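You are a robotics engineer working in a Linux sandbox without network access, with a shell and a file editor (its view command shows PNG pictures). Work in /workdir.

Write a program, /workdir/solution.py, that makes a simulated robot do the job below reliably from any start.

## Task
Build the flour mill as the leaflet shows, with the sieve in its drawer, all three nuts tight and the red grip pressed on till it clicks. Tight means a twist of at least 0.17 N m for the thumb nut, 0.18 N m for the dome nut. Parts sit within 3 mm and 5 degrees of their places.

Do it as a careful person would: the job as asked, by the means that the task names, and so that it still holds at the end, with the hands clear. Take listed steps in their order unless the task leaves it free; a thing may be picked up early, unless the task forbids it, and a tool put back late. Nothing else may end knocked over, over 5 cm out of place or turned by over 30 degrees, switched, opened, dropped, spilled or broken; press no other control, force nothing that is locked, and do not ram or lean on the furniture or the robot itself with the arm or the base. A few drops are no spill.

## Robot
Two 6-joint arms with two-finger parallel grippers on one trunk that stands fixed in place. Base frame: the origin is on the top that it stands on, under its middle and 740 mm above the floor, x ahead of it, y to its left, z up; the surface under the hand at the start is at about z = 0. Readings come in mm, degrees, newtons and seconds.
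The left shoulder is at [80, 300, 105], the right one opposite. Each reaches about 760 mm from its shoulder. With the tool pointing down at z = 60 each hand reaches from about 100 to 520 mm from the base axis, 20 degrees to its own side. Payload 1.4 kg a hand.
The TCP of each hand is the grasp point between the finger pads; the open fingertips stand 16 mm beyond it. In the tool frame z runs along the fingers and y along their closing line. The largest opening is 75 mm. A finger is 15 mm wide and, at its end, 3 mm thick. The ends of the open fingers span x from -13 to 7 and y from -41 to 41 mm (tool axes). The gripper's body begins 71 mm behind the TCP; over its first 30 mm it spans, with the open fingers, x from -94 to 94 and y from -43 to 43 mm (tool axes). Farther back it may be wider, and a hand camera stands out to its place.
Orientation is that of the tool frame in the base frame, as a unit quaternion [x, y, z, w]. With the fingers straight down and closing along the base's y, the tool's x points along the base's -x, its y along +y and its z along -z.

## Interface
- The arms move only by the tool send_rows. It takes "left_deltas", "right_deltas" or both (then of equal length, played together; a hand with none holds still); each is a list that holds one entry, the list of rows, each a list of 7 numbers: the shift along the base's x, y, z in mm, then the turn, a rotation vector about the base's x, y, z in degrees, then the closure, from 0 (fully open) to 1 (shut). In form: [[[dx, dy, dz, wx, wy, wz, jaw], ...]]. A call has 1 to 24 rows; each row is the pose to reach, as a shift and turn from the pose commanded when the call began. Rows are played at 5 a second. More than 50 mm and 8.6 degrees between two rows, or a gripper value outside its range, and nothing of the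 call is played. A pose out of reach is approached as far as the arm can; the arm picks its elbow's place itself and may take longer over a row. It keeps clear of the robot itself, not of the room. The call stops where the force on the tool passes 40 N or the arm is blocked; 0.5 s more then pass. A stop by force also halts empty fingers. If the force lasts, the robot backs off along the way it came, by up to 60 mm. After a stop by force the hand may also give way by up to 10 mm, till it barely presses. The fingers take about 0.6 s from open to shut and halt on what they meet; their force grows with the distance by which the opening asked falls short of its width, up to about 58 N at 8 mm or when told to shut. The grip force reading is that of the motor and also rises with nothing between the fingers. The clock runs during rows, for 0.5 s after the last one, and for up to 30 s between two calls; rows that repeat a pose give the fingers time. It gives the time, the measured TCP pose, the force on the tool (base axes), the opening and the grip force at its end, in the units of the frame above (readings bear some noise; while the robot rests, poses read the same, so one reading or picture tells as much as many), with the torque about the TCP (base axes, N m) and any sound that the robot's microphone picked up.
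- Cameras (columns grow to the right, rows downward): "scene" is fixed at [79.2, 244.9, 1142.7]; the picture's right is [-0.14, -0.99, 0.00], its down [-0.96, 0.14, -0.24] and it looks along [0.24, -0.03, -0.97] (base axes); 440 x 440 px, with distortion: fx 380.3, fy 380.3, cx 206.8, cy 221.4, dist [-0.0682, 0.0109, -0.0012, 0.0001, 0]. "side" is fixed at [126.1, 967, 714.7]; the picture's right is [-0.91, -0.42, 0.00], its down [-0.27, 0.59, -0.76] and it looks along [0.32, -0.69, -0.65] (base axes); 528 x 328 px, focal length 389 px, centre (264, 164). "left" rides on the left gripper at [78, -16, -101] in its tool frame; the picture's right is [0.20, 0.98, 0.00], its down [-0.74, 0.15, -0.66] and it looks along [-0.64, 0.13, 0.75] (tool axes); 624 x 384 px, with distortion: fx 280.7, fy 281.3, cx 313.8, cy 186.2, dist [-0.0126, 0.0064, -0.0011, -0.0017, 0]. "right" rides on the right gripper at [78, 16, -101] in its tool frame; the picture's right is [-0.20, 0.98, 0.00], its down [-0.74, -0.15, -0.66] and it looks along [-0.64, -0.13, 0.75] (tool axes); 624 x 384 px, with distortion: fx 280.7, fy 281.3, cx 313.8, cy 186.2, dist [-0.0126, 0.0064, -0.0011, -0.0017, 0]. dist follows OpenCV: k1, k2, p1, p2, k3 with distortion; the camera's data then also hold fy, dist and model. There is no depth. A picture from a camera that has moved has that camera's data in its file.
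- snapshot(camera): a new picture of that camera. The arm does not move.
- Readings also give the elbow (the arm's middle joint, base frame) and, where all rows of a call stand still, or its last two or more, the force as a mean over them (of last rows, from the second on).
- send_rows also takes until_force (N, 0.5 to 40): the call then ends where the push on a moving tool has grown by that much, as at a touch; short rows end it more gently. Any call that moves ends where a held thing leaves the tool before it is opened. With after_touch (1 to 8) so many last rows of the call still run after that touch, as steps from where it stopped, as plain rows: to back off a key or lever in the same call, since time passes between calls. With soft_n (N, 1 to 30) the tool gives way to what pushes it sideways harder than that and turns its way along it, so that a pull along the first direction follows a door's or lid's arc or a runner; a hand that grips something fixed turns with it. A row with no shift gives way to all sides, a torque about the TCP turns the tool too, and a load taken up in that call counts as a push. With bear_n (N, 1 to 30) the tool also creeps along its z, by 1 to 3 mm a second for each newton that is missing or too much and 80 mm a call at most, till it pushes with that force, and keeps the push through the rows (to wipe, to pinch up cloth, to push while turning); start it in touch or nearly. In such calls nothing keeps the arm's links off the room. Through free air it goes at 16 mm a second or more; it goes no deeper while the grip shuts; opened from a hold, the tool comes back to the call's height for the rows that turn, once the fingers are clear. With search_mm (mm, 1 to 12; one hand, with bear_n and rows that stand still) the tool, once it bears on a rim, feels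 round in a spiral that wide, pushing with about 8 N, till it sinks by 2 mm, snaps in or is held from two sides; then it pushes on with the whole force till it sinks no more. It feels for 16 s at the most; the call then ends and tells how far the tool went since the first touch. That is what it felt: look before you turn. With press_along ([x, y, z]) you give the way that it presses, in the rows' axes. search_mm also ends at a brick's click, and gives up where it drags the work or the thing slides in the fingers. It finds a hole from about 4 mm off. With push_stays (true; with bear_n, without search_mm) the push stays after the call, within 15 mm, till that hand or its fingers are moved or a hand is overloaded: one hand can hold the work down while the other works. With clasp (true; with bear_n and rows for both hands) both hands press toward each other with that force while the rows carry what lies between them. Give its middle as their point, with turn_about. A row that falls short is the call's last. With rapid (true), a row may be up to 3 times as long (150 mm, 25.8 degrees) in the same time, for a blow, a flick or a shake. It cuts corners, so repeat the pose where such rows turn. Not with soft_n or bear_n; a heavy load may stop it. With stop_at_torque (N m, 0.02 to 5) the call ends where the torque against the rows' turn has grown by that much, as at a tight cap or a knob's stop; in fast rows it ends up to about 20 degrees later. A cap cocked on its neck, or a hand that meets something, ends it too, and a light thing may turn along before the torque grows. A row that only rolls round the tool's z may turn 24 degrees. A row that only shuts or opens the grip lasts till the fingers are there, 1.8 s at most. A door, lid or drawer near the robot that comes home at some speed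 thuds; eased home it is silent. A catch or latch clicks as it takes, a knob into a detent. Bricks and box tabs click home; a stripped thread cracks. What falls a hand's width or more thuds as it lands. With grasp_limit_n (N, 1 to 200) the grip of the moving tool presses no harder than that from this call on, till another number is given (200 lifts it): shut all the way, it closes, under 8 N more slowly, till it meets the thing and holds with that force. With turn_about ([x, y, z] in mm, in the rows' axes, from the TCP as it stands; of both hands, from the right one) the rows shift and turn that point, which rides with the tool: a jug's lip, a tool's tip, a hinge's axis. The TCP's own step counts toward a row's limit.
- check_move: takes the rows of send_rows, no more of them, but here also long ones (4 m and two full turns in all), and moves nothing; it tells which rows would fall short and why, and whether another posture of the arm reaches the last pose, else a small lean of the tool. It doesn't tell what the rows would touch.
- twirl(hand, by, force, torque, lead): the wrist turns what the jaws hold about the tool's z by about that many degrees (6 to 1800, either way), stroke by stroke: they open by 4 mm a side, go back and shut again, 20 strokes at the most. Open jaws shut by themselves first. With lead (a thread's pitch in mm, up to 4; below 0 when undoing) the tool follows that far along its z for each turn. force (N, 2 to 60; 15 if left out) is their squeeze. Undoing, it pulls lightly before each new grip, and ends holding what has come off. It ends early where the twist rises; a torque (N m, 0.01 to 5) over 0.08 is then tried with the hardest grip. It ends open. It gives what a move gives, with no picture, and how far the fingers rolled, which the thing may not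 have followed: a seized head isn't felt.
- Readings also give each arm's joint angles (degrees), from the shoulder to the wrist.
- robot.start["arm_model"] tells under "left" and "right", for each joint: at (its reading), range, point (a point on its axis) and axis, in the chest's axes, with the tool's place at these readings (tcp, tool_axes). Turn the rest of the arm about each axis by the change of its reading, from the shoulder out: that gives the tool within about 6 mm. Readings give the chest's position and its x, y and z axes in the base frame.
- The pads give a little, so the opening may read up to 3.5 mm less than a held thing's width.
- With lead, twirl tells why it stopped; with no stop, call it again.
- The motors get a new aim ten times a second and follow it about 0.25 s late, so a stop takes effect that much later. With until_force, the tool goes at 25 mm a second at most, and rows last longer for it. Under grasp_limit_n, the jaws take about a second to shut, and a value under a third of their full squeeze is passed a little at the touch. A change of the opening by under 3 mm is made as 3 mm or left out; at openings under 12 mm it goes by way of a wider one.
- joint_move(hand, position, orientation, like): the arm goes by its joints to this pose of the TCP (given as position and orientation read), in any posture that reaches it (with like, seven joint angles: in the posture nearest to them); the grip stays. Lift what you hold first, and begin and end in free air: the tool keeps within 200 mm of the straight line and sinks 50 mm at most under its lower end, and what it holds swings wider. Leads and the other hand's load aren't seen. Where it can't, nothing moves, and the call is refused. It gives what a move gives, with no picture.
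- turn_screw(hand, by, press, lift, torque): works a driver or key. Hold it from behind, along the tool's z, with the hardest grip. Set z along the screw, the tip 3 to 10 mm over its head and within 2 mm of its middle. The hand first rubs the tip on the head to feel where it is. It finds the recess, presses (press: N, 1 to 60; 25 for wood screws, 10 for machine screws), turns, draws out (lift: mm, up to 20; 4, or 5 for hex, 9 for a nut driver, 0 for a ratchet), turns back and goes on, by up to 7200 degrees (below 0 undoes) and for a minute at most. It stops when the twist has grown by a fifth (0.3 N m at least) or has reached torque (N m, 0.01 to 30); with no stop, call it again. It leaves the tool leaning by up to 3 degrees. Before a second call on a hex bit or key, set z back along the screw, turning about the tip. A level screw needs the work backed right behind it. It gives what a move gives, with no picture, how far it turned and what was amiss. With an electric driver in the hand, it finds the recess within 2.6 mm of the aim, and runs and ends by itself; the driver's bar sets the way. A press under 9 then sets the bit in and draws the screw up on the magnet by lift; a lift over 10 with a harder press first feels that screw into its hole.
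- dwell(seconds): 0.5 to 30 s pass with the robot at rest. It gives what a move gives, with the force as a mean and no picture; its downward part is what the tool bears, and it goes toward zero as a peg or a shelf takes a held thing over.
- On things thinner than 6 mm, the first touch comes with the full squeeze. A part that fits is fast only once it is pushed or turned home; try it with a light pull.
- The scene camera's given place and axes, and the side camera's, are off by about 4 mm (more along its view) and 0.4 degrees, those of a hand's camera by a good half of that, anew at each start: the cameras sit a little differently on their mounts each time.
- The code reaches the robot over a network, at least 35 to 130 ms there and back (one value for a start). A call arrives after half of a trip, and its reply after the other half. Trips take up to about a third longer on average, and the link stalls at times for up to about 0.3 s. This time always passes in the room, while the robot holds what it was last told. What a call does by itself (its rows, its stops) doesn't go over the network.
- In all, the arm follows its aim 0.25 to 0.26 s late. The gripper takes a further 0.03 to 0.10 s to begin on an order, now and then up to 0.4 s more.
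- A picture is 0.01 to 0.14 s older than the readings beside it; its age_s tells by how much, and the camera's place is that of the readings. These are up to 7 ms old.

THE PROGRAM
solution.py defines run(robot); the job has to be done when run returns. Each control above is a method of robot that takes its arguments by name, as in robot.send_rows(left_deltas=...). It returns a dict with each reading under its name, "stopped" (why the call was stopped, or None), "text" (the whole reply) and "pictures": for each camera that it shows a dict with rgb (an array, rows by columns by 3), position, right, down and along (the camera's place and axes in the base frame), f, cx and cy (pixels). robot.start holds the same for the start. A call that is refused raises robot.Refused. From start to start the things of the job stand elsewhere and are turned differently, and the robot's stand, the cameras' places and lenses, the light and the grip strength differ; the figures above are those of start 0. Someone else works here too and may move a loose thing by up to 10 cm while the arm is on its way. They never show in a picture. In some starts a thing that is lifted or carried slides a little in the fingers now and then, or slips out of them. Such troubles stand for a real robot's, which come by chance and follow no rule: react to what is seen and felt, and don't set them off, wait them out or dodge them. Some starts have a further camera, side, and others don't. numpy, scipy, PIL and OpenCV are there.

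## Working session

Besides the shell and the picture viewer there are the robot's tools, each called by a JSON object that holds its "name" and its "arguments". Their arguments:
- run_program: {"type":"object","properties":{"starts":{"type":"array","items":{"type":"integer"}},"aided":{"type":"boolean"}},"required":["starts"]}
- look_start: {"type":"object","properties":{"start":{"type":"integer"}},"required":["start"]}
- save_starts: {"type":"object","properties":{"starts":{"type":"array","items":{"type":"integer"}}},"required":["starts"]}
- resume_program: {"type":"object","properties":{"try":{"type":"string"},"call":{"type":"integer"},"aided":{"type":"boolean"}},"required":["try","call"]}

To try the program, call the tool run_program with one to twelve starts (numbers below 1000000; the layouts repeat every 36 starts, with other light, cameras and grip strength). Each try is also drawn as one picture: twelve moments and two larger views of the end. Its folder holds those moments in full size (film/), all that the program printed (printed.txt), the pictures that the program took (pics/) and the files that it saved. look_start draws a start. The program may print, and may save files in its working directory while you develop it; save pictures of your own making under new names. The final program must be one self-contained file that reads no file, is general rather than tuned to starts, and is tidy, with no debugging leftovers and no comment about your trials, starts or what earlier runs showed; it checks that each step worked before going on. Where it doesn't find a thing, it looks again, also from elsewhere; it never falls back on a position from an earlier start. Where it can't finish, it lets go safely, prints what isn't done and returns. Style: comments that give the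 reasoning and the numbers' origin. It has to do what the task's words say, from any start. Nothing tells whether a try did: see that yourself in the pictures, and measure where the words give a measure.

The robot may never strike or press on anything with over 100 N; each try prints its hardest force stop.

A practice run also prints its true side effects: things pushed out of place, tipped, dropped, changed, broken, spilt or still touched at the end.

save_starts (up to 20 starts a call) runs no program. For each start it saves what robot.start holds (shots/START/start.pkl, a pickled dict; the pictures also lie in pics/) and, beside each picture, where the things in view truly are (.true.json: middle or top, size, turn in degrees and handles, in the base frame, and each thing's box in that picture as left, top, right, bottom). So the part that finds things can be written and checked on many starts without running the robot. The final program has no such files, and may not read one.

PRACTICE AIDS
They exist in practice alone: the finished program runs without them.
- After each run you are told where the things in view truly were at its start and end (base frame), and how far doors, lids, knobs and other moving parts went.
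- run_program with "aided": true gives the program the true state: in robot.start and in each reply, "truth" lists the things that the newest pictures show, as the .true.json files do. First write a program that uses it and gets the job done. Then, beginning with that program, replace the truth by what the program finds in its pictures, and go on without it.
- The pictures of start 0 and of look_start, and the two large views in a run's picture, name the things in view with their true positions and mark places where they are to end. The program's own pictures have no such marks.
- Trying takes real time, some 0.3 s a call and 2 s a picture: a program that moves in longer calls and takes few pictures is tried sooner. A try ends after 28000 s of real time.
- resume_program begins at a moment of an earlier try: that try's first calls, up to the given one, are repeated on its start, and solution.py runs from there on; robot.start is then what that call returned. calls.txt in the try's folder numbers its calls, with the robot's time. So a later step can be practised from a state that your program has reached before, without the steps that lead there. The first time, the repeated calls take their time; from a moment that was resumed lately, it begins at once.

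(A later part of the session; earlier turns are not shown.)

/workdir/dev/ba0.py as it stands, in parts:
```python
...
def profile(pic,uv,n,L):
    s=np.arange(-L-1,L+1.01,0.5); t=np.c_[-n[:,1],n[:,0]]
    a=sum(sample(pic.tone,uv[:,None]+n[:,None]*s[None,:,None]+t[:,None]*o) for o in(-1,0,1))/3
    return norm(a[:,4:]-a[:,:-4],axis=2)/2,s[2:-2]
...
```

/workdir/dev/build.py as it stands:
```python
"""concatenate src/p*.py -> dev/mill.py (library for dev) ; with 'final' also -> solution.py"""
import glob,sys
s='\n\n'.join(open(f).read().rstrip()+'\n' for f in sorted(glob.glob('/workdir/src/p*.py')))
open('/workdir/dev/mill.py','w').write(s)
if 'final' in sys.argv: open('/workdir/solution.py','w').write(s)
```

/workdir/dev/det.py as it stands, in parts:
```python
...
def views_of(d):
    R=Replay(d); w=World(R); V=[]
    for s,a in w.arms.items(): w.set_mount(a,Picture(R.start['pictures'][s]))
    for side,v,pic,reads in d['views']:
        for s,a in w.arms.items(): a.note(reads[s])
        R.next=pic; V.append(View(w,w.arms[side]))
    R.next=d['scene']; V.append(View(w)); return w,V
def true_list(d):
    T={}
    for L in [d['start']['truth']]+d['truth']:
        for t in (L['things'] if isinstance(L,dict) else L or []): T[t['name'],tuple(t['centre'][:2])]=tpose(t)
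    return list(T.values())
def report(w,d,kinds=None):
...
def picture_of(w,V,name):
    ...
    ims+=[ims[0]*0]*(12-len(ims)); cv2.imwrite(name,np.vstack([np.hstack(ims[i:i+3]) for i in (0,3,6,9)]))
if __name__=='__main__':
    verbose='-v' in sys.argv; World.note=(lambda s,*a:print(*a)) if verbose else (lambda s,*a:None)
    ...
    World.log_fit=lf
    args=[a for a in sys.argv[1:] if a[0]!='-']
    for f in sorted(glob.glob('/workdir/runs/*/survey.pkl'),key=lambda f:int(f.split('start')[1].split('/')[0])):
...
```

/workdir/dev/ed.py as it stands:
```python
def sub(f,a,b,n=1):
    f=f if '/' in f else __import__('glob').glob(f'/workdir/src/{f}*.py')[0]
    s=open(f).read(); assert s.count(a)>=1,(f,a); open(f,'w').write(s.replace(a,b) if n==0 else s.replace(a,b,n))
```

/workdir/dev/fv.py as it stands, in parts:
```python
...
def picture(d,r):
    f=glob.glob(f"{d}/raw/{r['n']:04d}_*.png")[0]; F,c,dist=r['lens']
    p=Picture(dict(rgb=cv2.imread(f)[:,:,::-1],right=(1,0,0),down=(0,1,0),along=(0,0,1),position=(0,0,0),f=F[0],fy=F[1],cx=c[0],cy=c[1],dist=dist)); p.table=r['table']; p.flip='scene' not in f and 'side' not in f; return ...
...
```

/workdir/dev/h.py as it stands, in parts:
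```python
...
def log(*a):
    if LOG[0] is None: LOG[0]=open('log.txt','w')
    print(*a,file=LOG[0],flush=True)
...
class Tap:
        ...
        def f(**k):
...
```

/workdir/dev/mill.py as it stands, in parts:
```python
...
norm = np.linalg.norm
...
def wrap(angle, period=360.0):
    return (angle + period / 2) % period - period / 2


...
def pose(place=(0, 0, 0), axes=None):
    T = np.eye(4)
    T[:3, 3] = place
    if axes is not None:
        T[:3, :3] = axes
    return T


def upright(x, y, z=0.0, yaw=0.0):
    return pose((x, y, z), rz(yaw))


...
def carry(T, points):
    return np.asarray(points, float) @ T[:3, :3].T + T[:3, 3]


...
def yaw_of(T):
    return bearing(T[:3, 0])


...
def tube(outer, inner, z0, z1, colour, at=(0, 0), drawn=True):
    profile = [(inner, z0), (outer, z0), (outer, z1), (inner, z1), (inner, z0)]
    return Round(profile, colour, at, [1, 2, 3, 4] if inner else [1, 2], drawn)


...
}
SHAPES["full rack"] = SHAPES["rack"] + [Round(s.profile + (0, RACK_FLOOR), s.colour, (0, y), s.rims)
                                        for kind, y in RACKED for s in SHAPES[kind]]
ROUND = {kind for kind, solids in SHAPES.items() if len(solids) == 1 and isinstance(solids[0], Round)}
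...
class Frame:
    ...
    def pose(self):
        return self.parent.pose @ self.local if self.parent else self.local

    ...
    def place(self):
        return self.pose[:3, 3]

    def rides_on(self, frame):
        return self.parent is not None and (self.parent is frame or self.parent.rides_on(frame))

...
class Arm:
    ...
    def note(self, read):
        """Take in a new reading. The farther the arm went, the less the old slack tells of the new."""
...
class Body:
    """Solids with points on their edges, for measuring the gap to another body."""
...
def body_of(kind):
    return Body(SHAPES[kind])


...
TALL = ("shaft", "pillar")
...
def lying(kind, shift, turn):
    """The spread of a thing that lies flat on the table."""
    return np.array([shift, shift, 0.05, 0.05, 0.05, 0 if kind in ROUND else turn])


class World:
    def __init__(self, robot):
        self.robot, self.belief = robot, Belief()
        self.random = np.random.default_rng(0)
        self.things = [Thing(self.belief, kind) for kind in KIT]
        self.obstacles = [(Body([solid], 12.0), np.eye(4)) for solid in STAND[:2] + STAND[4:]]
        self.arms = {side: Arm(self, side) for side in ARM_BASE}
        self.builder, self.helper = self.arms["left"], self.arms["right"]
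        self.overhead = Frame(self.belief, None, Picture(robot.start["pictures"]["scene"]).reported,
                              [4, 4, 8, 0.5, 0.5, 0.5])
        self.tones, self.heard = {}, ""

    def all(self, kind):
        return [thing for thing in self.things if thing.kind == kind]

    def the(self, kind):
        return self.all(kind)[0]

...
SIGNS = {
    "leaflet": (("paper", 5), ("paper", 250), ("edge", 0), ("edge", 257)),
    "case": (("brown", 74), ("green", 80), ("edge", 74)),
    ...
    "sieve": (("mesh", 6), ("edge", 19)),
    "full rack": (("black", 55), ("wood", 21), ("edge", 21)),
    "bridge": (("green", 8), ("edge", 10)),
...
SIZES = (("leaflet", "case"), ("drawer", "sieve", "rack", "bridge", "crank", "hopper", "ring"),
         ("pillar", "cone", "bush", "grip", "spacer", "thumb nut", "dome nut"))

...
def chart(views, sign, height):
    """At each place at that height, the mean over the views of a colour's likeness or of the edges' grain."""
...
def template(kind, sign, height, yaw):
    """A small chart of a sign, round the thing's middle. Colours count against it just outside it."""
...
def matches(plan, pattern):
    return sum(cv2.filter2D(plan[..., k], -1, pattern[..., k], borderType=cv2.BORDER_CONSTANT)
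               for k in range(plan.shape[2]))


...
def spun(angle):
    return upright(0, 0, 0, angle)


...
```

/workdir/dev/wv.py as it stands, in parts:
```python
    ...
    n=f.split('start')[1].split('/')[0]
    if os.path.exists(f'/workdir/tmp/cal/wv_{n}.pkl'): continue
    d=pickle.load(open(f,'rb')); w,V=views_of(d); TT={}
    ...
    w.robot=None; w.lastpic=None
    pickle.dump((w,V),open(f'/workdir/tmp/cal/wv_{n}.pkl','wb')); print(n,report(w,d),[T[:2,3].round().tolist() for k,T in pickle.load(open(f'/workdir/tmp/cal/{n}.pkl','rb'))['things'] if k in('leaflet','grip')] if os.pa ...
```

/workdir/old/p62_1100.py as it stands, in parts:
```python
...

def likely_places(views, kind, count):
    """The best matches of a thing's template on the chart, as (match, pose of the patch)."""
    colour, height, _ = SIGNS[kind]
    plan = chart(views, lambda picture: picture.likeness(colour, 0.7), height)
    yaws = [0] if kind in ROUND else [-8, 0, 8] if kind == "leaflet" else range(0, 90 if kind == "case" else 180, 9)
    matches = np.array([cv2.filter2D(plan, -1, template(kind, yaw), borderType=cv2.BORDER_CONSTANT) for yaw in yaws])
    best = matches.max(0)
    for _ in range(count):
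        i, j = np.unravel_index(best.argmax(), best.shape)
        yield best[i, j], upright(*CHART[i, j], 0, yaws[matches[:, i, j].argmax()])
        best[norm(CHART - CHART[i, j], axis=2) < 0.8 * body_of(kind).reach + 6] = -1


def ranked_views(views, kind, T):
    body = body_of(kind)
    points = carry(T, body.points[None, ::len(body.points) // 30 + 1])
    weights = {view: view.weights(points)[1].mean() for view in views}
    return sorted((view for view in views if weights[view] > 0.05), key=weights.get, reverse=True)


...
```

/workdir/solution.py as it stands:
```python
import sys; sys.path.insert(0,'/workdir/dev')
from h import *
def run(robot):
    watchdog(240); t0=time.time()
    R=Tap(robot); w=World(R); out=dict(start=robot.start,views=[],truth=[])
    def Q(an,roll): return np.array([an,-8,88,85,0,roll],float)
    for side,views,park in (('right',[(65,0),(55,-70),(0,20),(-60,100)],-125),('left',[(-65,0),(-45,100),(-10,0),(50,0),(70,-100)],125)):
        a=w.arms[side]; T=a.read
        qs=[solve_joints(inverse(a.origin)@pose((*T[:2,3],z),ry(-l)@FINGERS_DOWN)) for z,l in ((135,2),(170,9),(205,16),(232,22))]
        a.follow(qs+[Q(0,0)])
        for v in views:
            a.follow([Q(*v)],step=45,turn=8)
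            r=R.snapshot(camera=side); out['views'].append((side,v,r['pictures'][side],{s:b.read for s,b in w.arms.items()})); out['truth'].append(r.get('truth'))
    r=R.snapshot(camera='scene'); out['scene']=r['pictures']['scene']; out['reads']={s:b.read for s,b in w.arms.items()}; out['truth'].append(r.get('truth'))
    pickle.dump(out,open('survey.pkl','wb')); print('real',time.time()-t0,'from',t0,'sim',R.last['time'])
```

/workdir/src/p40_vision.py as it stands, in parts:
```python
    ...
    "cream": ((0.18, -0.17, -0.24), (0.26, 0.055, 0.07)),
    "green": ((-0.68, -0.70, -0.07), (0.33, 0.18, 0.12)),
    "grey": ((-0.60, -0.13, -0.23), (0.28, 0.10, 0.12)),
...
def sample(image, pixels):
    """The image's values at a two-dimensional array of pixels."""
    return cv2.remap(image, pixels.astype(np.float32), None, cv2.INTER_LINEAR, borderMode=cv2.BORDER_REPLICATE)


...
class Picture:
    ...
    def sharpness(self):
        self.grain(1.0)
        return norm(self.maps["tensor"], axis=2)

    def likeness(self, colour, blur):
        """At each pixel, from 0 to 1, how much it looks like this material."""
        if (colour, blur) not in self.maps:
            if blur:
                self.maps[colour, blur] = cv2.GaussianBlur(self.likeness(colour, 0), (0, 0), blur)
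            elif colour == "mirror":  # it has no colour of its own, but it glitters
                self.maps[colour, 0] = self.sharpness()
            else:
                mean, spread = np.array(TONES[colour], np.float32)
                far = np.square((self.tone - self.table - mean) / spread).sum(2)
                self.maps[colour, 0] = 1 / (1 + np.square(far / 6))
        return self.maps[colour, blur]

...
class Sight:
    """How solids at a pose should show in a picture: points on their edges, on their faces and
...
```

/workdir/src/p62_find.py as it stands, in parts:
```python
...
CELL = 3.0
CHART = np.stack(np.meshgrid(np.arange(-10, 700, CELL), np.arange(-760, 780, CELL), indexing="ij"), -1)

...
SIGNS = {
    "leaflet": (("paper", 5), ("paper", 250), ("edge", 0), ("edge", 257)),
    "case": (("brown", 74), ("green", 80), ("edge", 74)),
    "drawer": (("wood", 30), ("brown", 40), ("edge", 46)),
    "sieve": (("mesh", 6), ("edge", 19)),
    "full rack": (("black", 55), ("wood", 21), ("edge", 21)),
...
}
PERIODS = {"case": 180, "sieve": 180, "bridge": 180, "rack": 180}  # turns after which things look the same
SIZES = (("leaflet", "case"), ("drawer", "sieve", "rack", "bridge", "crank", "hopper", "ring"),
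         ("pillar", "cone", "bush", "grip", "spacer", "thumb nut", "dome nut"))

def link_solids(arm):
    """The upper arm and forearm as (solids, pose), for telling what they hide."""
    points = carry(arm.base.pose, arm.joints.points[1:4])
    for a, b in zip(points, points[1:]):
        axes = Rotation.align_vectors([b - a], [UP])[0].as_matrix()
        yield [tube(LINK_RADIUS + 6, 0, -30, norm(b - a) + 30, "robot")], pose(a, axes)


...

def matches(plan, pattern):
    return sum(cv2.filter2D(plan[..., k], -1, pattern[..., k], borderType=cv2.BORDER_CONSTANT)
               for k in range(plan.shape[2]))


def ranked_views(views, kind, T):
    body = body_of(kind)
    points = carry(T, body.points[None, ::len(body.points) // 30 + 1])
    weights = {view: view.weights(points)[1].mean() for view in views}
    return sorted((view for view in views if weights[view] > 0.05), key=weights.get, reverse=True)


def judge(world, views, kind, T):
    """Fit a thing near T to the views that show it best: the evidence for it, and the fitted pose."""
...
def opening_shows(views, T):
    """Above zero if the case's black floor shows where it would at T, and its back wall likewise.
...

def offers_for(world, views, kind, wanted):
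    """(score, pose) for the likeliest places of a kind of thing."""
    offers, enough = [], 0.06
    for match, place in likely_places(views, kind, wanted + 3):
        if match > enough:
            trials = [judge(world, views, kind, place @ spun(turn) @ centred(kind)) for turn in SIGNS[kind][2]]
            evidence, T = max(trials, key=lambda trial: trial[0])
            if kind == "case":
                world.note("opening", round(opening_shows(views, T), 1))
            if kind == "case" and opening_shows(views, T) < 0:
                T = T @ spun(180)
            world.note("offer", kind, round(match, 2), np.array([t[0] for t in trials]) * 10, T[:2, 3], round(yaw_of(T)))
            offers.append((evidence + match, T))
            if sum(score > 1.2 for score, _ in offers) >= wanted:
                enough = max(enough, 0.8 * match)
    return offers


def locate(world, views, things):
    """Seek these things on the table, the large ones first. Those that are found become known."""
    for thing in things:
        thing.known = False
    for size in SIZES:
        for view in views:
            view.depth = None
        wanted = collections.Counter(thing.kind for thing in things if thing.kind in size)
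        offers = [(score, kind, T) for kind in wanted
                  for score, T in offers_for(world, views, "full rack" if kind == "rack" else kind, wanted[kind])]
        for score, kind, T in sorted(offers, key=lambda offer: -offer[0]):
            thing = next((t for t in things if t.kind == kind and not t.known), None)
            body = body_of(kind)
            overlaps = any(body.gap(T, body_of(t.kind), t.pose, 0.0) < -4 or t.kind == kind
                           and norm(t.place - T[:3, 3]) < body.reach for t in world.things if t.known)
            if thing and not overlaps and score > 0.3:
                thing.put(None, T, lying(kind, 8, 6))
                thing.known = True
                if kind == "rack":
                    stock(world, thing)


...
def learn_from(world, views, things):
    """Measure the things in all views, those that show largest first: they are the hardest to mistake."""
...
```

```bash
cd /workdir; export PYTHONPATH=$PYTHONPATH:/workdir/tmp:/workdir/dev:/workdir/src OMP_NUM_THREADS=1; cat > dev/prop.py <<'E'
from det import *
World.note=lambda s,*a:None; World.log_fit=lambda s,*a:None
def load(n):
    w,V=pickle.load(open(f'/workdir/tmp/cal/wv_{n}.pkl','rb'))
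    for t in w.things: t.solids=SHAPES[t.kind]
    for v in V:
        p=v.picture; p.light=cv2.GaussianBlur(p.rgb.astype(np.float32),(0,0),0.6)+20; p.tone=np.log(p.light)@TONE_MIX
    c=pickle.load(open(f'/workdir/tmp/cal/{n}.pkl','rb'))['things']
    L=[T for k,T in c if k=='leaflet']
    if str(n)=='40': L=[T for T in L if T[1,3]<0]+[upright(527,110)]
    for t,T in zip(w.all('leaflet'),L): t.put(None,T,lying('leaflet',1,1)); t.known=True
    g=w.the('grip'); g.put(None,[T for k,T in c if k=='grip'][0],lying('grip',1,1)); g.known=True
    return w,V
NS=sorted(int(f.split('_')[1][:-4]) for f in glob.glob('/workdir/tmp/cal/wv_*.pkl'))
if __name__=='__main__':
  out={}
  for n in NS[int(sys.argv[1])::2]:
    w,V=load(n); truth=[(t.kind,t.pose) for t in w.things if t.known]; was=[t for t in w.things if t.known]
    for tier,size in enumerate(SIZES):
        for t in w.things: t.known=t in was and (t.kind in sum(SIZES[:tier],()) or tier==2 and t.kind in TALL)
        for v in V: v.depth=None
        for kind in size:
            if kind=='pillar': continue
            name='full rack' if kind=='rack' else kind
            for mode,VV in (('all',V),('scene',V[-1:])):
                if mode=='scene' and tier==2: continue
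                per=PERIODS.get(kind,360); yaws=[0] if kind in ROUND else [-6,0,6] if kind=='leaflet' else range(0,per,9)
                M=[]
                for sign,hh in SIGNS[name]:
                    plan=chart(VV,sign,hh); M.append(np.array([matches(plan,template(name,sign,hh,y)) for y in yaws]))
                M=np.array(M); ise=np.array([s=='edge' for s,_ in SIGNS[name]]); C=M[~ise].mean(0); E=M[ise].mean(0)
                mids=[carry(T,body_of(name).middle)[:2] for k,T in truth if k==kind]; res=[]
                if not mids: continue
                for we in (0,0.5,1,2,99):
                    S=((C+we*E)/(1+we)).max(0); left=list(mids); false=0; vals=[]; fv=0
                    for it in range(12):
                        i,j=np.unravel_index(S.argmax(),S.shape); hit=[k for k,m in enumerate(left) if norm(m-CHART[i,j])<(30 if kind=='leaflet' else 9 if mode=='all' else 14)]
                        if hit: left.pop(hit[0]); vals.append(S[i,j])
                        else: false+=bool(left); fv=max(fv,S[i,j])
                        if not left and fv: break
                        S[norm(CHART-CHART[i,j],axis=2)<0.8*body_of(name).reach+6]=-1
                    res.append((false,min(vals) if not left else 0,fv))
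                out[n,kind,mode]=res
  pickle.dump(out,open(f'/workdir/tmp/prop{sys.argv[1]}.pkl','wb'))
E
cat > tmp/propshow.py <<'E'
import pickle,numpy as np
o={**pickle.load(open('/workdir/tmp/prop0.pkl','rb')),**pickle.load(open('/workdir/tmp/prop1.pkl','rb'))}
for mode in ('all','scene'):
  for kind in dict.fromkeys(k[1] for k in o):
    ks=sorted(k for k in o if k[1:]==(kind,mode))
    if not ks: continue
    print(f'{mode:5} {kind:9}',' | '.join(''.join('%x'%o[k][i][0] if o[k][i][0] else '.' for k in ks)+' %.2f/%.2f'%(np.median([o[k][i][1] for k in ks]),np.median([o[k][i][2] for k in ks])) for i in range(5)))
E
time (python dev/prop.py 0 & python dev/prop.py 1; wait); python tmp/propshow.py
```

```text
all   leaflet   b..1bcc.b.1.b... 0.19/0.22 | b...bcc.b2b1cb.1 0.08/0.20 | b...bcb.b1bbcb.1 0.00/0.21 | b.2.bcb.b1bbcb.. 0.00/0.24 | bbb1bcb1b1bbcb.1 0.00/0.35
all   case      ................ 0.39/0.09 | ................ 0.49/0.11 | ................ 0.54/0.14 | ................ 0.59/0.18 | ................ 0.69/0.26
all   drawer    3c23cccccc.1.c.. 0.09/0.30 | ....c........... 0.35/0.20 | ................ 0.40/0.22 | ................ 0.44/0.28 | ................ 0.54/0.42
all   sieve     .cc..ccccc.cc.c. 0.00/0.57 | ................ 0.58/0.23 | ................ 0.61/0.23 | ................ 0.64/0.30 | ................ 0.72/0.45
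all   rack      cccccccccccccccc 0.00/0.23 | ...1..c..1.c.c.. 0.24/0.21 | ...1.....1...... 0.30/0.24 | ...1..1..1...... 0.36/0.32 | .1.2..1.13.1.1.. 0.48/0.48
all   bridge    ................ 0.51/0.25 | ................ 0.56/0.24 | ................ 0.58/0.25 | ................ 0.61/0.28 | ................ 0.66/0.36
all   crank     ................ 0.47/0.34 | ................ 0.49/0.27 | ................ 0.49/0.28 | ................ 0.50/0.30 | .........1...... 0.51/0.41
all   hopper    ......c......... 0.29/0.15 | ................ 0.45/0.13 | ................ 0.54/0.15 | ................ 0.62/0.20 | ................ 0.79/0.31
all   ring      ..2....1cc.cc..c 0.27/0.25 | ................ 0.42/0.22 | ................ 0.50/0.22 | ................ 0.59/0.29 | ................ 0.78/0.49
all   cone      .5.......1...... 0.52/0.44 | ................ 0.52/0.35 | ................ 0.54/0.40 | ....1........... 0.57/0.44 | ....1..1........ 0.62/0.56
all   bush      c2.c............ 0.66/0.52 | ................ 0.69/0.46 | ................ 0.71/0.45 | ................ 0.72/0.45 | ................ 0.77/0.52
all   grip      ................ 0.59/0.30 | ................ 0.53/0.24 | ................ 0.52/0.28 | .......1........ 0.50/0.34 | ...1.3.221111.12 0.44/0.46
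all   spacer    ................ 0.60/0.11 | ................ 0.61/0.22 | ................ 0.62/0.30 | ................ 0.63/0.40 | 1.1.1.....1..... 0.65/0.58
all   thumb nut ................ 0.49/0.22 | ................ 0.51/0.20 | ................ 0.52/0.29 | ................ 0.54/0.40 | .2.1112211.22222 0.58/0.63
all   dome nut  .c7b16..c46.1.53 0.36/0.39 | 1242.3..2.211.3. 0.42/0.45 | 1342141141442242 0.44/0.51 | 2443242342444343 0.47/0.57 | 3443344443444444 0.52/0.73
scene leaflet   b55bccb3b9bbcb.b 0.00/0.20 | b75bccc6bbbbcb.b 0.00/0.24 | bb7bcccbbbbbcb.b 0.00/0.27 | b9bbcccbbbbbcb.b 0.00/0.29 | bbbbbcbbbbbbcb1b 0.00/0.37
scene case      ......c.c....... 0.28/0.10 | ......c......... 0.37/0.14 | ......c......... 0.42/0.17 | ......c......... 0.47/0.20 | ......c......... 0.58/0.29
scene drawer    cc.5c.c..c...c.. 0.21/0.24 | ....c.........1. 0.32/0.16 | ...4c.........4. 0.33/0.18 | ...cc.........c. 0.36/0.22 | 32.cc........cc. 0.43/0.36
scene sieve     .........c...... 0.58/0.17 | ................ 0.55/0.19 | ................ 0.55/0.23 | ................ 0.55/0.30 | .......1........ 0.58/0.44
scene rack      cccccccccccccccc 0.00/0.21 | ....c.c.cc.c..1. 0.21/0.17 | ....c.c.cc...... 0.28/0.20 | ......c.cc...... 0.34/0.24 | ......c.cc...... 0.44/0.35
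scene bridge    .c.7c...c......c 0.48/0.24 | .c.4c...2....... 0.49/0.22 | .c.54...1....... 0.50/0.21 | .c.b6...2......3 0.51/0.24 | .c.c4...c......c 0.53/0.35
scene crank     ....1...6....... 0.42/0.25 | ....1...1....... 0.43/0.22 | ....1........... 0.43/0.22 | ....1........... 0.43/0.24 | ....1........... 0.46/0.37
scene hopper    ....c.2.c....... 0.34/0.16 | ....c...c....... 0.45/0.15 | ....c...c....... 0.50/0.16 | ....c...c....... 0.56/0.22 | ....c.5.c....... 0.68/0.33
scene ring      .....1c.c......c 0.27/0.25 | ......c.c......c 0.39/0.28 | ......c.c......c 0.44/0.35 | ......c.c......c 0.50/0.43 | 4446.4c4c133326c 0.62/0.73
real	3m43.984s
user	7m6.269s
sys	0m4.793s
```

```bash
cd /workdir; export PYTHONPATH=$PYTHONPATH:/workdir/tmp:/workdir/dev:/workdir/src OMP_NUM_THREADS=1; python - <<'E'
from ed import sub
sub('p62','''"leaflet": (("paper", 5), ("paper", 250), ("edge", 0), ("edge", 257)),''','''"leaflet": (("paper", 70), ("paper", 130), ("paper", 190), ("edge", 0), ("edge", 257)),''')
sub('p62','''(("black", 55), ("wood", 21), ("edge", 21))''','''(("black", 55), ("edge", 21), ("edge", 77))''')
sub('p62','''"spacer", "thumb nut", "dome nut"))''','''"spacer", "thumb nut"), ("dome nut",))''')
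sub('p40','''            elif colour == "mirror":  # it has no colour of its own, but it glitters
                self.maps[colour, 0] = self.sharpness()''','''            elif colour == "mirror":  # it has no colour of its own, but it glitters
                self.maps[colour, 0] = self.sharpness() * self.likeness("glint", 0)''')
sub('p40','''    "green": ((''','''    "glint": ((0.20, -0.12, -0.20), (0.60, 0.10, 0.14)),
    "green": ((''')
sub('/workdir/dev/prop.py',"if kind=='pillar': continue","if kind=='pillar' or sys.argv[2:] and kind not in sys.argv[2:]: continue")
sub('/workdir/dev/prop.py',"tier==2","tier>=2",0)
E
python dev/build.py
time (python dev/prop.py 0 leaflet rack "dome nut" & python dev/prop.py 1 leaflet rack "dome nut"; wait); python tmp/propshow.py
```

```text
all   leaflet   ccbbccbccbcbcbcb 0.00/0.35 | bbbcbcbbcbbbcbbb 0.00/0.28 | ..bcbccbbbbbcbb. 0.00/0.28 | ..bbbccbbbbbcbb. 0.00/0.26 | bbb2bcb1b1bbcb.1 0.00/0.35
all   rack      cccccccccccccccc 0.00/0.35 | cccccccccccccccc 0.00/0.31 | cccccccccccccccc 0.00/0.31 | cccccccccccccccc 0.00/0.31 | c.c.c.c....c.... 0.34/0.26
all   dome nut  ..1.....c.2.1... 0.36/0.33 | ................ 0.41/0.24 | ................ 0.44/0.28 | ..1..1....11..1. 0.47/0.43 | 1231131321221231 0.52/0.70
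scene leaflet   cccccccccbcccbcc 0.00/0.44 | bbbccccbbcbbcb.b 0.00/0.22 | bbbccccbbcbbcb.b 0.00/0.24 | bbbbcccbbbbbcb.b 0.00/0.26 | bbbbbcbbbbbbcb1b 0.00/0.37
scene rack      cccccccccccccccc 0.00/0.38 | cccccccccccccc5c 0.00/0.28 | cccccccccccccccc 0.00/0.26 | ccccccc.ccccc..c 0.00/0.23 | c....cc.c2...... 0.32/0.23
real	1m5.562s
user	2m5.476s
sys	0m1.171s
```

```bash
cd /workdir; export PYTHONPATH=$PYTHONPATH:/workdir/tmp:/workdir/dev:/workdir/src OMP_NUM_THREADS=1; sed -i 's/per=PERIODS.get(kind,360)/per=PERIODS.get(name,360)/' dev/prop.py; (python dev/prop.py 0 rack; python dev/prop.py 1 rack;  python tmp/propshow.py) & cat > tmp/t.py <<'E'
from prop import *
rows=[]
for n in (38,44):
    w,V=load(n); L=[t.place for t in w.all('leaflet')]
    for t in w.things: t.known=False
    ims=[]
    for hh in (5,70,190):
        ims.append(chart(V,'paper',hh)[...,0])
    for hh in (0,257): ims.append(norm(chart(V,'edge',hh),axis=2))
    im=np.vstack([(i[150:,:][::-1,::-1]*255).clip(0,255).astype(np.uint8) for i in ims]); im=cv2.cvtColor(im,cv2.COLOR_GRAY2BGR)
    for p in L:
        for dy in (-210,210): im[:,int(im.shape[1]-1-(p[1]+dy+760)/3)]=(0,0,255)
    sc=V[-1].picture.rgb[:,:,::-1]; rows.append(np.hstack([im,cv2.resize(sc,(im.shape[0],im.shape[0]))]))
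cv2.imwrite('/workdir/tmp/m.png',np.vstack(rows))
E
python tmp/t.py; wait
```

```text
all   rack      c2cc2ccc43ccccc. 0.00/0.36 | ...1............ 0.34/0.25 | ................ 0.37/0.20 | ................ 0.40/0.18 | ................ 0.44/0.25
scene rack      acccccc3cc3cccc4 0.00/0.38 | .1.3c.c1cc....1. 0.28/0.27 | ....c.c.c....... 0.32/0.22 | ......c.c....... 0.34/0.18 | ......c.c....... 0.40/0.25Traceback (most recent call last):
  File "/workdir/tmp/t.py", line 12, in <module>
    for dy in (-210,210): im[:,int(im.shape[1]-1-(p[1]+dy+760)/3)]=(0,0,255)
                          ~~^^^^^^^^^^^^^^^^^^^^^^^^^^^^^^^^^^^^^^
IndexError: index 539 is out of bounds for axis 1 with size 514
```

View /workdir/tmp/m.png

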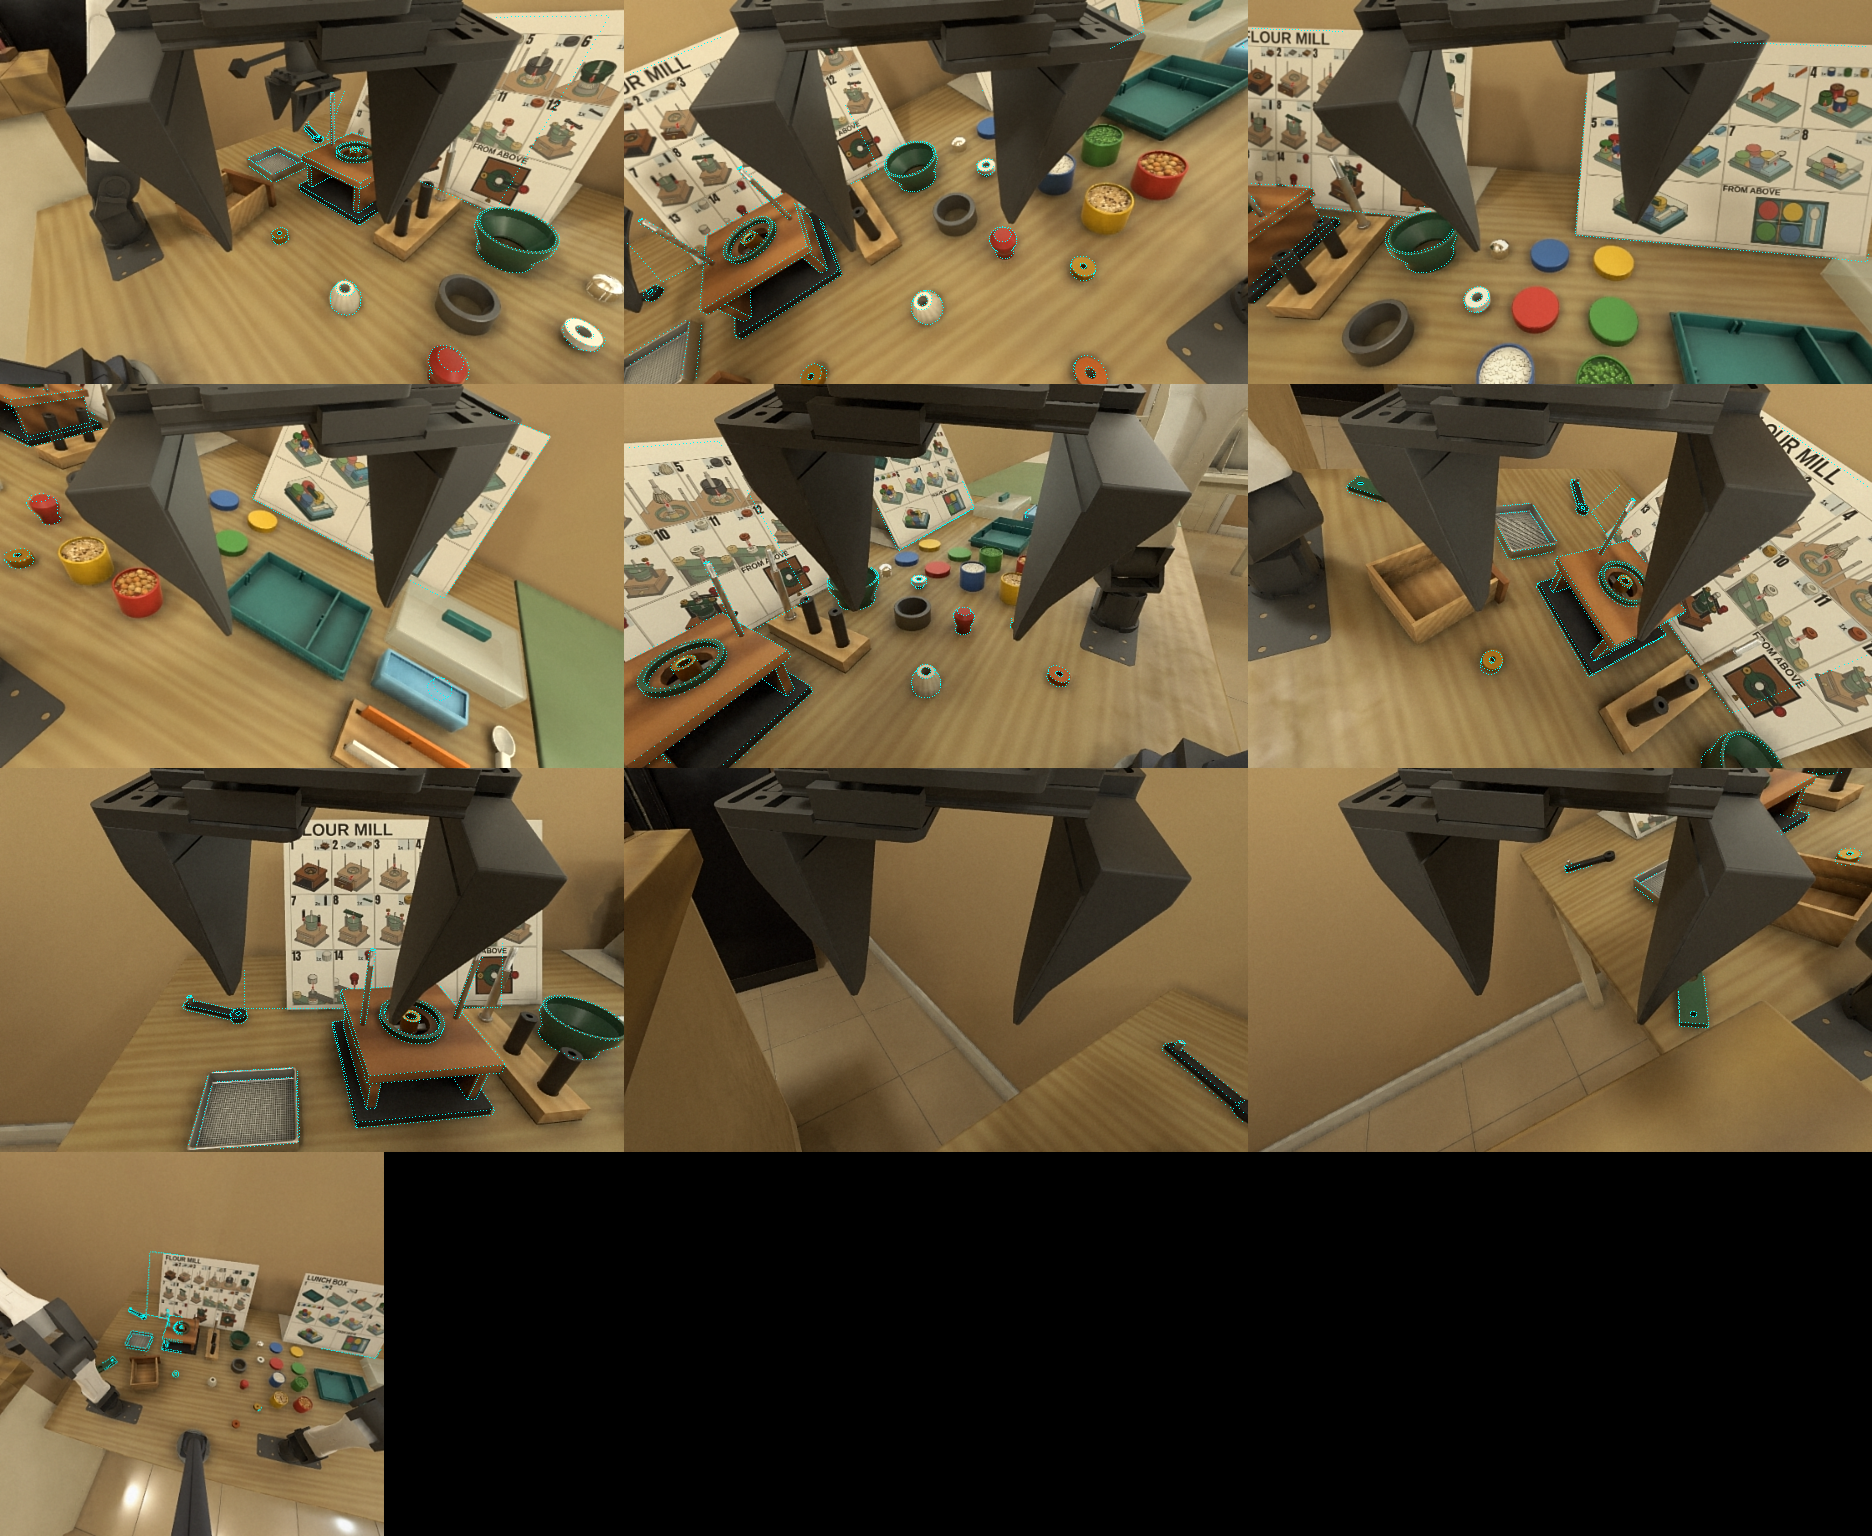

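```bash
cd /workdir; export PYTHONPATH=$PYTHONPATH:/workdir/tmp:/workdir/dev:/workdir/src OMP_NUM_THREADS=1; sed -i 's/np.arange(-760, 780, CELL)/np.arange(-880, 800, CELL)/' src/p62_find.py; python dev/build.py; sed -i 's/+760/+880/' tmp/t.py; python tmp/t.py
```

```text
(no output)
```

View /workdir/tmp/m.png

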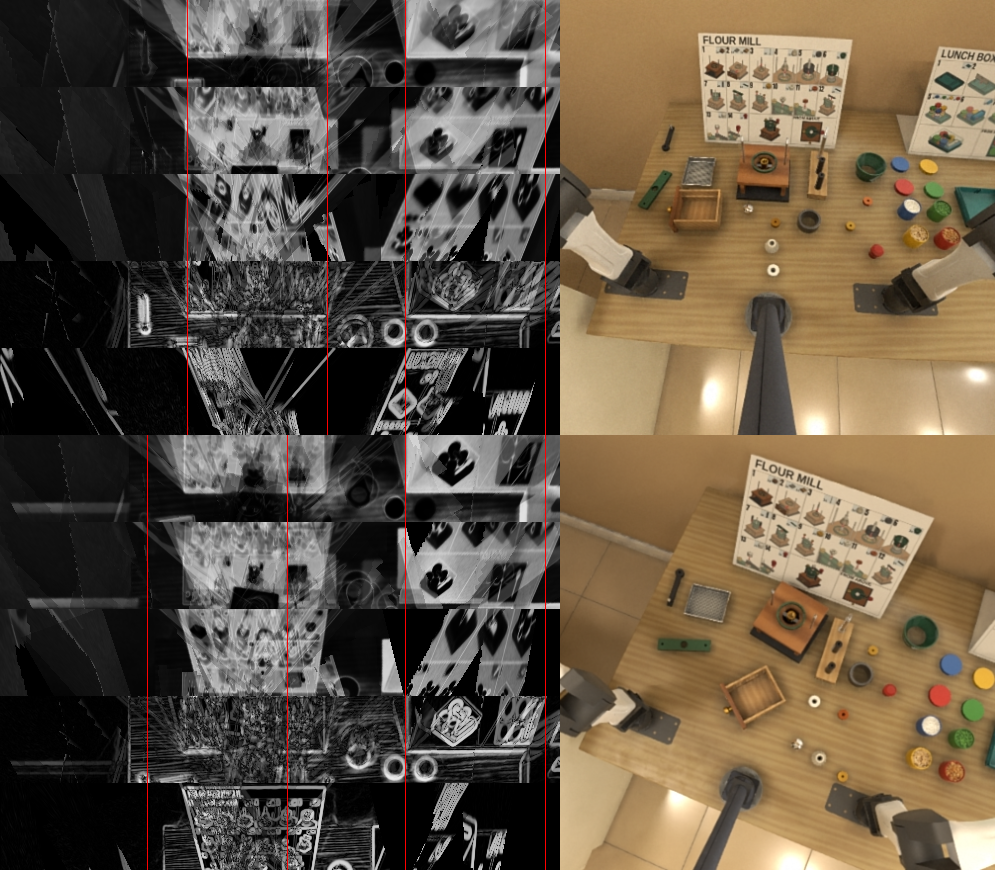

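```bash
cd /workdir; export PYTHONPATH=$PYTHONPATH:/workdir/tmp:/workdir/dev:/workdir/src OMP_NUM_THREADS=1; python - <<'E'
from ed import sub
sub('p62','''(("paper", 70), ("paper", 130), ("paper", 190), ("edge", 0), ("edge", 257))''','''(("paper", 5), ("paper", 70), ("paper", 130), ("edge", 0))''')
sub('p62','''PERIODS = {"case": 180, "sieve": 180, "bridge": 180, "rack": 180}  # turns after which things look the same''','''TWO_FOLD = ("case", "sieve", "bridge")  # from above, these look the same half a turn on''')
s=open('src/p62_find.py').read()
a=s.index('def matches('); b=s.index('def ranked_views')
s=s[:a]+'''def likely_places(views, kind, count):
    """The best matches of a thing's signs on the chart, as (match, pose)."""
    body, period = body_of(kind), 180 if kind in TWO_FOLD else 360
    yaws = np.array([0] if kind in ROUND else [-6, 0, 6] if kind == "leaflet" else range(0, period, 9))
    match = np.zeros((len(yaws), *CHART.shape[:2]), np.float32)
    for sign, height in SIGNS[kind]:
        plan = cv2.split(chart(views, sign, height))
        share = 0.5 / sum((other == "edge") == (sign == "edge") for other, _ in SIGNS[kind])
        for k, yaw in enumerate(yaws):
            for layer, pattern in zip(plan, cv2.split(template(kind, sign, height, yaw))):
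                match[k] += share * cv2.filter2D(layer, -1, pattern, borderType=cv2.BORDER_CONSTANT)
    for _ in range(count):
        k, i, j = np.unravel_index(match.argmax(), match.shape)
        yield float(match[k, i, j]), upright(*CHART[i, j], 0, yaws[k]) @ pose(-body.middle * (1, 1, 0))
        alike = np.abs(wrap(yaws - yaws[k], period)) < 50
        match[alike[:, None, None] & (norm(CHART - CHART[i, j], axis=2) < 0.8 * body.reach + 6)] = -1


'''+s[b:]
a=s.index('def offers_for('); b=s.index('def locate')
s=s[:a]+'''def offers_for(world, views, kind, wanted):
    """(score, pose) for the likeliest places of a kind of thing."""
    offers, least = [], 0.1
    for match, T in likely_places(views, kind, wanted + (4 if kind in ROUND else 7)):
        if match < least:
            break
        evidence, T = judge(world, views, kind, T)
        if kind == "case" and opening_shows(views, T) < 0:
            T = T @ spun(180)
        world.note("offer", kind, round(match, 2), round(evidence, 2), T[:2, 3], round(yaw_of(T)))
        offers.append((evidence + 2 * match, T))
        if sum(score > 1.5 for score, _ in offers) >= wanted:
            least = max(least, 0.7 * match)
    return offers


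'''+s[b:]
s=s.replace('''            if thing and not overlaps and score > 0.3:
''','''            if thing and not overlaps and score > 0.8:
                world.note("took", kind, round(score, 2))
''')
s+='''

def find_clutter(world, views):
    """Coloured things that are not of the kit, as upright drums of a cup's height."""
    def vivid(picture):
        return np.clip(norm((picture.tone - picture.table)[..., 1:], axis=2) / 0.25 - 1, 0, 1)

    points = np.dstack([CHART, np.full(CHART.shape[:2], 6.0)])
    total, weights = 0.0, 0.04
    for view in views:
        view.depth = None
        pixels, weight = view.weights(points)
        total, weights = total + weight * sample(vivid(view.picture), pixels), weights + weight
    taken = cv2.morphologyEx((total / weights > 0.6).astype(np.uint8), cv2.MORPH_CLOSE, np.ones((3, 3)))
    room = cv2.distanceTransform(binary_fill_holes(taken).astype(np.uint8), cv2.DIST_L2, 5) * CELL
    world.clutter = []
    while len(world.clutter) < 40 and room.max() > 10:
        i, j = np.unravel_index(room.argmax(), room.shape)
        world.clutter.append((Body([tube(room[i, j] + 2, 0, 0, 46, "clutter")], 10.0), upright(*CHART[i, j])))
        room[norm(CHART - CHART[i, j], axis=2) < room[i, j] + 5] = 0


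def make_out(world, views, things):
    """Find things in pictures whose cameras may be degrees off. The scene camera is off least, so what
    it shows for sure comes first and sets the other cameras right."""
    locate(world, [v for v in views if v.eye is world.overhead], [t for t in things if t.kind in LANDMARKS])
    learn_from(world, views, things)
    locate(world, views, things)
    learn_from(world, views, world.things)
'''
s=s.replace('''def link_solids''','''LANDMARKS = SIZES[0] + SIZES[1]


def link_solids''').replace('''("dome nut",))


LANDM''','''("dome nut",))
LANDM''')
s=s.replace('''    for thing in things:
        thing.known = False
    for size''','''    for thing in world.things:
        thing.known &= not any(thing is t or thing.rides_on(t) and t.kind == "rack" for t in things)
    for size''')
open('src/p62_find.py','w').write(s)
sub('p60','        self.tones, self.heard = {}, ""','        self.tones, self.heard, self.clutter = {}, "", []')
s=open('dev/det.py').read()
a=s.index("    args=[a for")
s=s[:a]+'''    args=[a for a in sys.argv[1:] if a[0]!='-']; fs=sorted(glob.glob('/workdir/runs/*/survey.pkl'),key=lambda f:int(f.split('start')[1].split('/')[0]))
    for f in fs[::2] if '-0' in sys.argv else fs[1::2] if '-1' in sys.argv else fs:
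        n=f.split('start')[1].split('/')[0]
        if args and n not in args: continue
        d=pickle.load(open(f,'rb')); t0=time.time(); w,V=views_of(d); notes=[]; first=[]
        if not verbose: World.note=lambda s,*a:notes.append(a)
        L=learn_from
        def lf2(w,V,T):
            if not first: first.append(report(w,d,[t.kind for t in w.things if t.known and t.kind in LANDMARKS]+['case'])+' of %d'%sum(t.known for t in w.things)); notes.clear()
            L(w,V,T)
        mill.learn_from=lf2; make_out(w,V,[t for t in w.things if t.kind not in TALL]); mill.learn_from=L; find_clutter(w,V)
        print(n,f'[{time.time()-t0:.0f}s]',first[0],'||',report(w,d),'| leaf',[t.place[:2].round().astype(int).tolist() for t in w.all('leaflet') if t.known],'grip',w.the('grip').known and w.the('grip').place[:2].round(),'low',sorted((a[2],a[1]) for a in notes if a[0]=='took')[:2],'clut',len(w.clutter),flush=True)
        pickle.dump(dict(things=[(t.kind,t.pose) for t in w.things if t.known],clutter=[(b.solids[0].profile[1,0],T) for b,T in w.clutter],truth=true_list(d)),open(f'/workdir/tmp/cal/found_{n}.pkl','wb'))
        if args: picture_of(w,V,'/workdir/tmp/m.png')
        v=V[-1]; im=cv2.resize(v.picture.rgb[:,:,::-1],None,fx=1.5,fy=1.5)
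        for sol,T,c in [(b.solids,T,(255,0,255)) for b,T in w.clutter]+[(t.solids,t.pose,(255,255,0)) for t in w.things if t.known]:
            s=Sight(v.picture,v.at,sol,T,[])
            for u in s.pixels(s.points)*1.5: im[int(round(u[1])),int(round(u[0]))]=c
        cv2.imwrite(f'/workdir/tmp/cal/scene_{n}.png',im)
'''
open('dev/det.py','w').write(s)
E
python dev/build.py; time (python dev/det.py -0 & python dev/det.py -1; wait)
```

```text
0 [45s] med 8.1 max 10.1  of 13 || med 4.9 max 6.4  | leaf [[533, -430], [546, 238]] grip [217.   4.] low [(np.float64(1.49), 'dome nut'), (np.float64(2.13), 'drawer')] clut 40
5 [46s] med 4.6 max 6.5  of 11 || med 4.2 max 5.9  | leaf [[529, 343], [532, -323]] grip [212. 122.] low [(np.float64(1.5), 'dome nut'), (np.float64(1.67), 'bridge')] clut 40
18 [43s] med 19.9 max 23.3 WRONG case [154. 128.] e20 y0; WRONG drawer [223.9 336.9] e15 y-0; WRONG sieve [359. 356.] e20 y-0; WRONG ring [430.  96.] e21 y0; WRONG hopper [ 551. -145.] e23 y0; WRONG bridge [269. 475.] e19 y0; WRONG crank [570.5 472.4] e21 y1 of 12 || med 12.6 max 15.4 WRONG shaft [423.  -6.] e14 y0; WRONG cone [416. 238.] e13 y0; WRONG ring [430.  96.] e13 y0; WRONG hopper [ 551. -145.] e15 y0; WRONG pillar [311. -19.] e13 y0; WRONG pillar [367. -12.] e13 y0; WRONG bush [ 258. -128.] e13 y0; WRONG crank [570.5 472.4] e14 y1; WRONG thumb nut [242. -37.] e12 y0; WRONG dome nut [396. 165.] e13 y0 | leaf [[533, 195], [538, -515]] grip [348. 159.] low [(np.float64(1.84), 'dome nut'), (np.float64(2.14), 'drawer')] clut 27
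32 [43s] med 4.6 max 5.4  of 8 || med 5.3 max 8.2  | leaf [[537, 530], [526, -222]] grip [286. 143.] low [(np.float64(1.19), 'dome nut'), (np.float64(1.55), 'leaflet')] clut 40
36 [45s] med 4.7 max 426.3 WRONG crank [617.2 505.2] e426 y78 of 6 || med 5.8 max 7.4  | leaf [[523, -426], [537, 241]] grip [209.   8.] low [(np.float64(1.27), 'dome nut'), (np.float64(1.9), 'drawer')] clut 33
37 [44s] med 3.7 max 7.9  of 12 || med 2.1 max 5.5  | leaf [[535, 50], [523, -620]] grip [ 368. -288.] low [(np.float64(1.58), 'dome nut'), (np.float64(1.81), 'leaflet')] clut 27
39 [35s] med 4.8 max 7.8 WRONG case [390.  73.] e4 y-180 of 12 || med 4.1 max 11.7  | leaf [[525, -586], [532, 80]] grip [ 565. -213.] low [(np.float64(1.6), 'dome nut'), (np.float64(1.75), 'thumb nut')] clut 30
38 [40s] med 6.6 max 9.0 MISSING case [390.  35.] of 6 || med 6.9 max 9.8  | leaf [[523, -621], [527, 35]] grip [ 169. -255.] low [(np.float64(1.66), 'dome nut'), (np.float64(2.28), 'drawer')] clut 27
41 [40s] med 19.5 max 25.2 WRONG case [261. 333.] e17 y-1; WRONG drawer [312.3 497. ] e20 y-0; WRONG sieve [448. 363.] e20 y-1; WRONG ring [376.  92.] e15 y0; WRONG hopper [528.  42.] e14 y0; WRONG bridge [133. 558.] e21 y-1; WRONG crank [540.1 685.4] e25 y0 of 12 || med 9.3 max 11.1  | leaf [[539, 343], [533, -315]] grip [218. 127.] low [(np.float64(1.75), 'dome nut'), (np.float64(2.16), 'cone')] clut 40
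40 [36s] med 2.1 max 2.3 MISSING case [429. 138.] of 4 || med 2.3 max 3.4  | leaf [[524, -527], [538, 77]] grip [ 255. -142.] low [(np.float64(1.76), 'dome nut'), (np.float64(1.85), 'leaflet')] clut 32
43 [44s] med 6.6 max 9.7  of 12 || med 6.4 max 8.9  | leaf [[525, 37], [522, -605]] grip [ 485. -308.] low [(np.float64(1.44), 'dome nut'), (np.float64(1.66), 'leaflet')] clut 30
42 [49s] med 4.7 max 7.8  of 12 || med 1.4 max 2.3  | leaf [[527, 27], [530, -629]] grip [ 268. -298.] low [(np.float64(1.56), 'dome nut'), (np.float64(1.72), 'leaflet')] clut 26
45 [45s] med 4.8 max 5.6 WRONG case [416.  40.] e4 y-180 of 12 || med 1.6 max 2.3  | leaf [[538, 43], [535, -599]] grip [ 376. -305.] low [(np.float64(1.45), 'leaflet'), (np.float64(1.52), 'dome nut')] clut 33
44 [48s] med 11.8 max 13.9 WRONG sieve [396. 260.] e14 y1; WRONG hopper [ 518. -277.] e12 y0; WRONG crank [448.7 366.1] e12 y1 of 12 || med 9.5 max 11.8  | leaf [[525, 44], [530, -620]] grip [ 347. -243.] low [(np.float64(1.11), 'dome nut'), (np.float64(1.81), 'leaflet')] clut 26
47 [37s] med 3.0 max 6.8  of 10 || med 1.7 max 12.9 WRONG bridge [189. 418.] e13 y0 | leaf [[532, 134], [527, -529]] grip [130. -63.] low [(np.float64(1.63), 'ring'), (np.float64(1.81), 'dome nut')] clut 28
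46 [42s] med 10.7 max 11.4  of 12 || med 8.0 max 11.8  | leaf [[539, -318], [532, 345]] grip [371. 103.] low [(np.float64(1.15), 'dome nut'), (np.float64(1.9), 'cone')] clut 40
real	5m49.635s
user	11m8.812s
sys	0m2.918s
```

```bash
cd /workdir; python - <<'E'
import cv2,numpy as np
ims=[cv2.imread(f'tmp/cal/scene_{n}.png') for n in (0,38,41,44)]
cv2.imwrite('tmp/m.png',np.vstack([np.hstack(ims[:2]),np.hstack(ims[2:])]))
E
```

```text
(no output)
```

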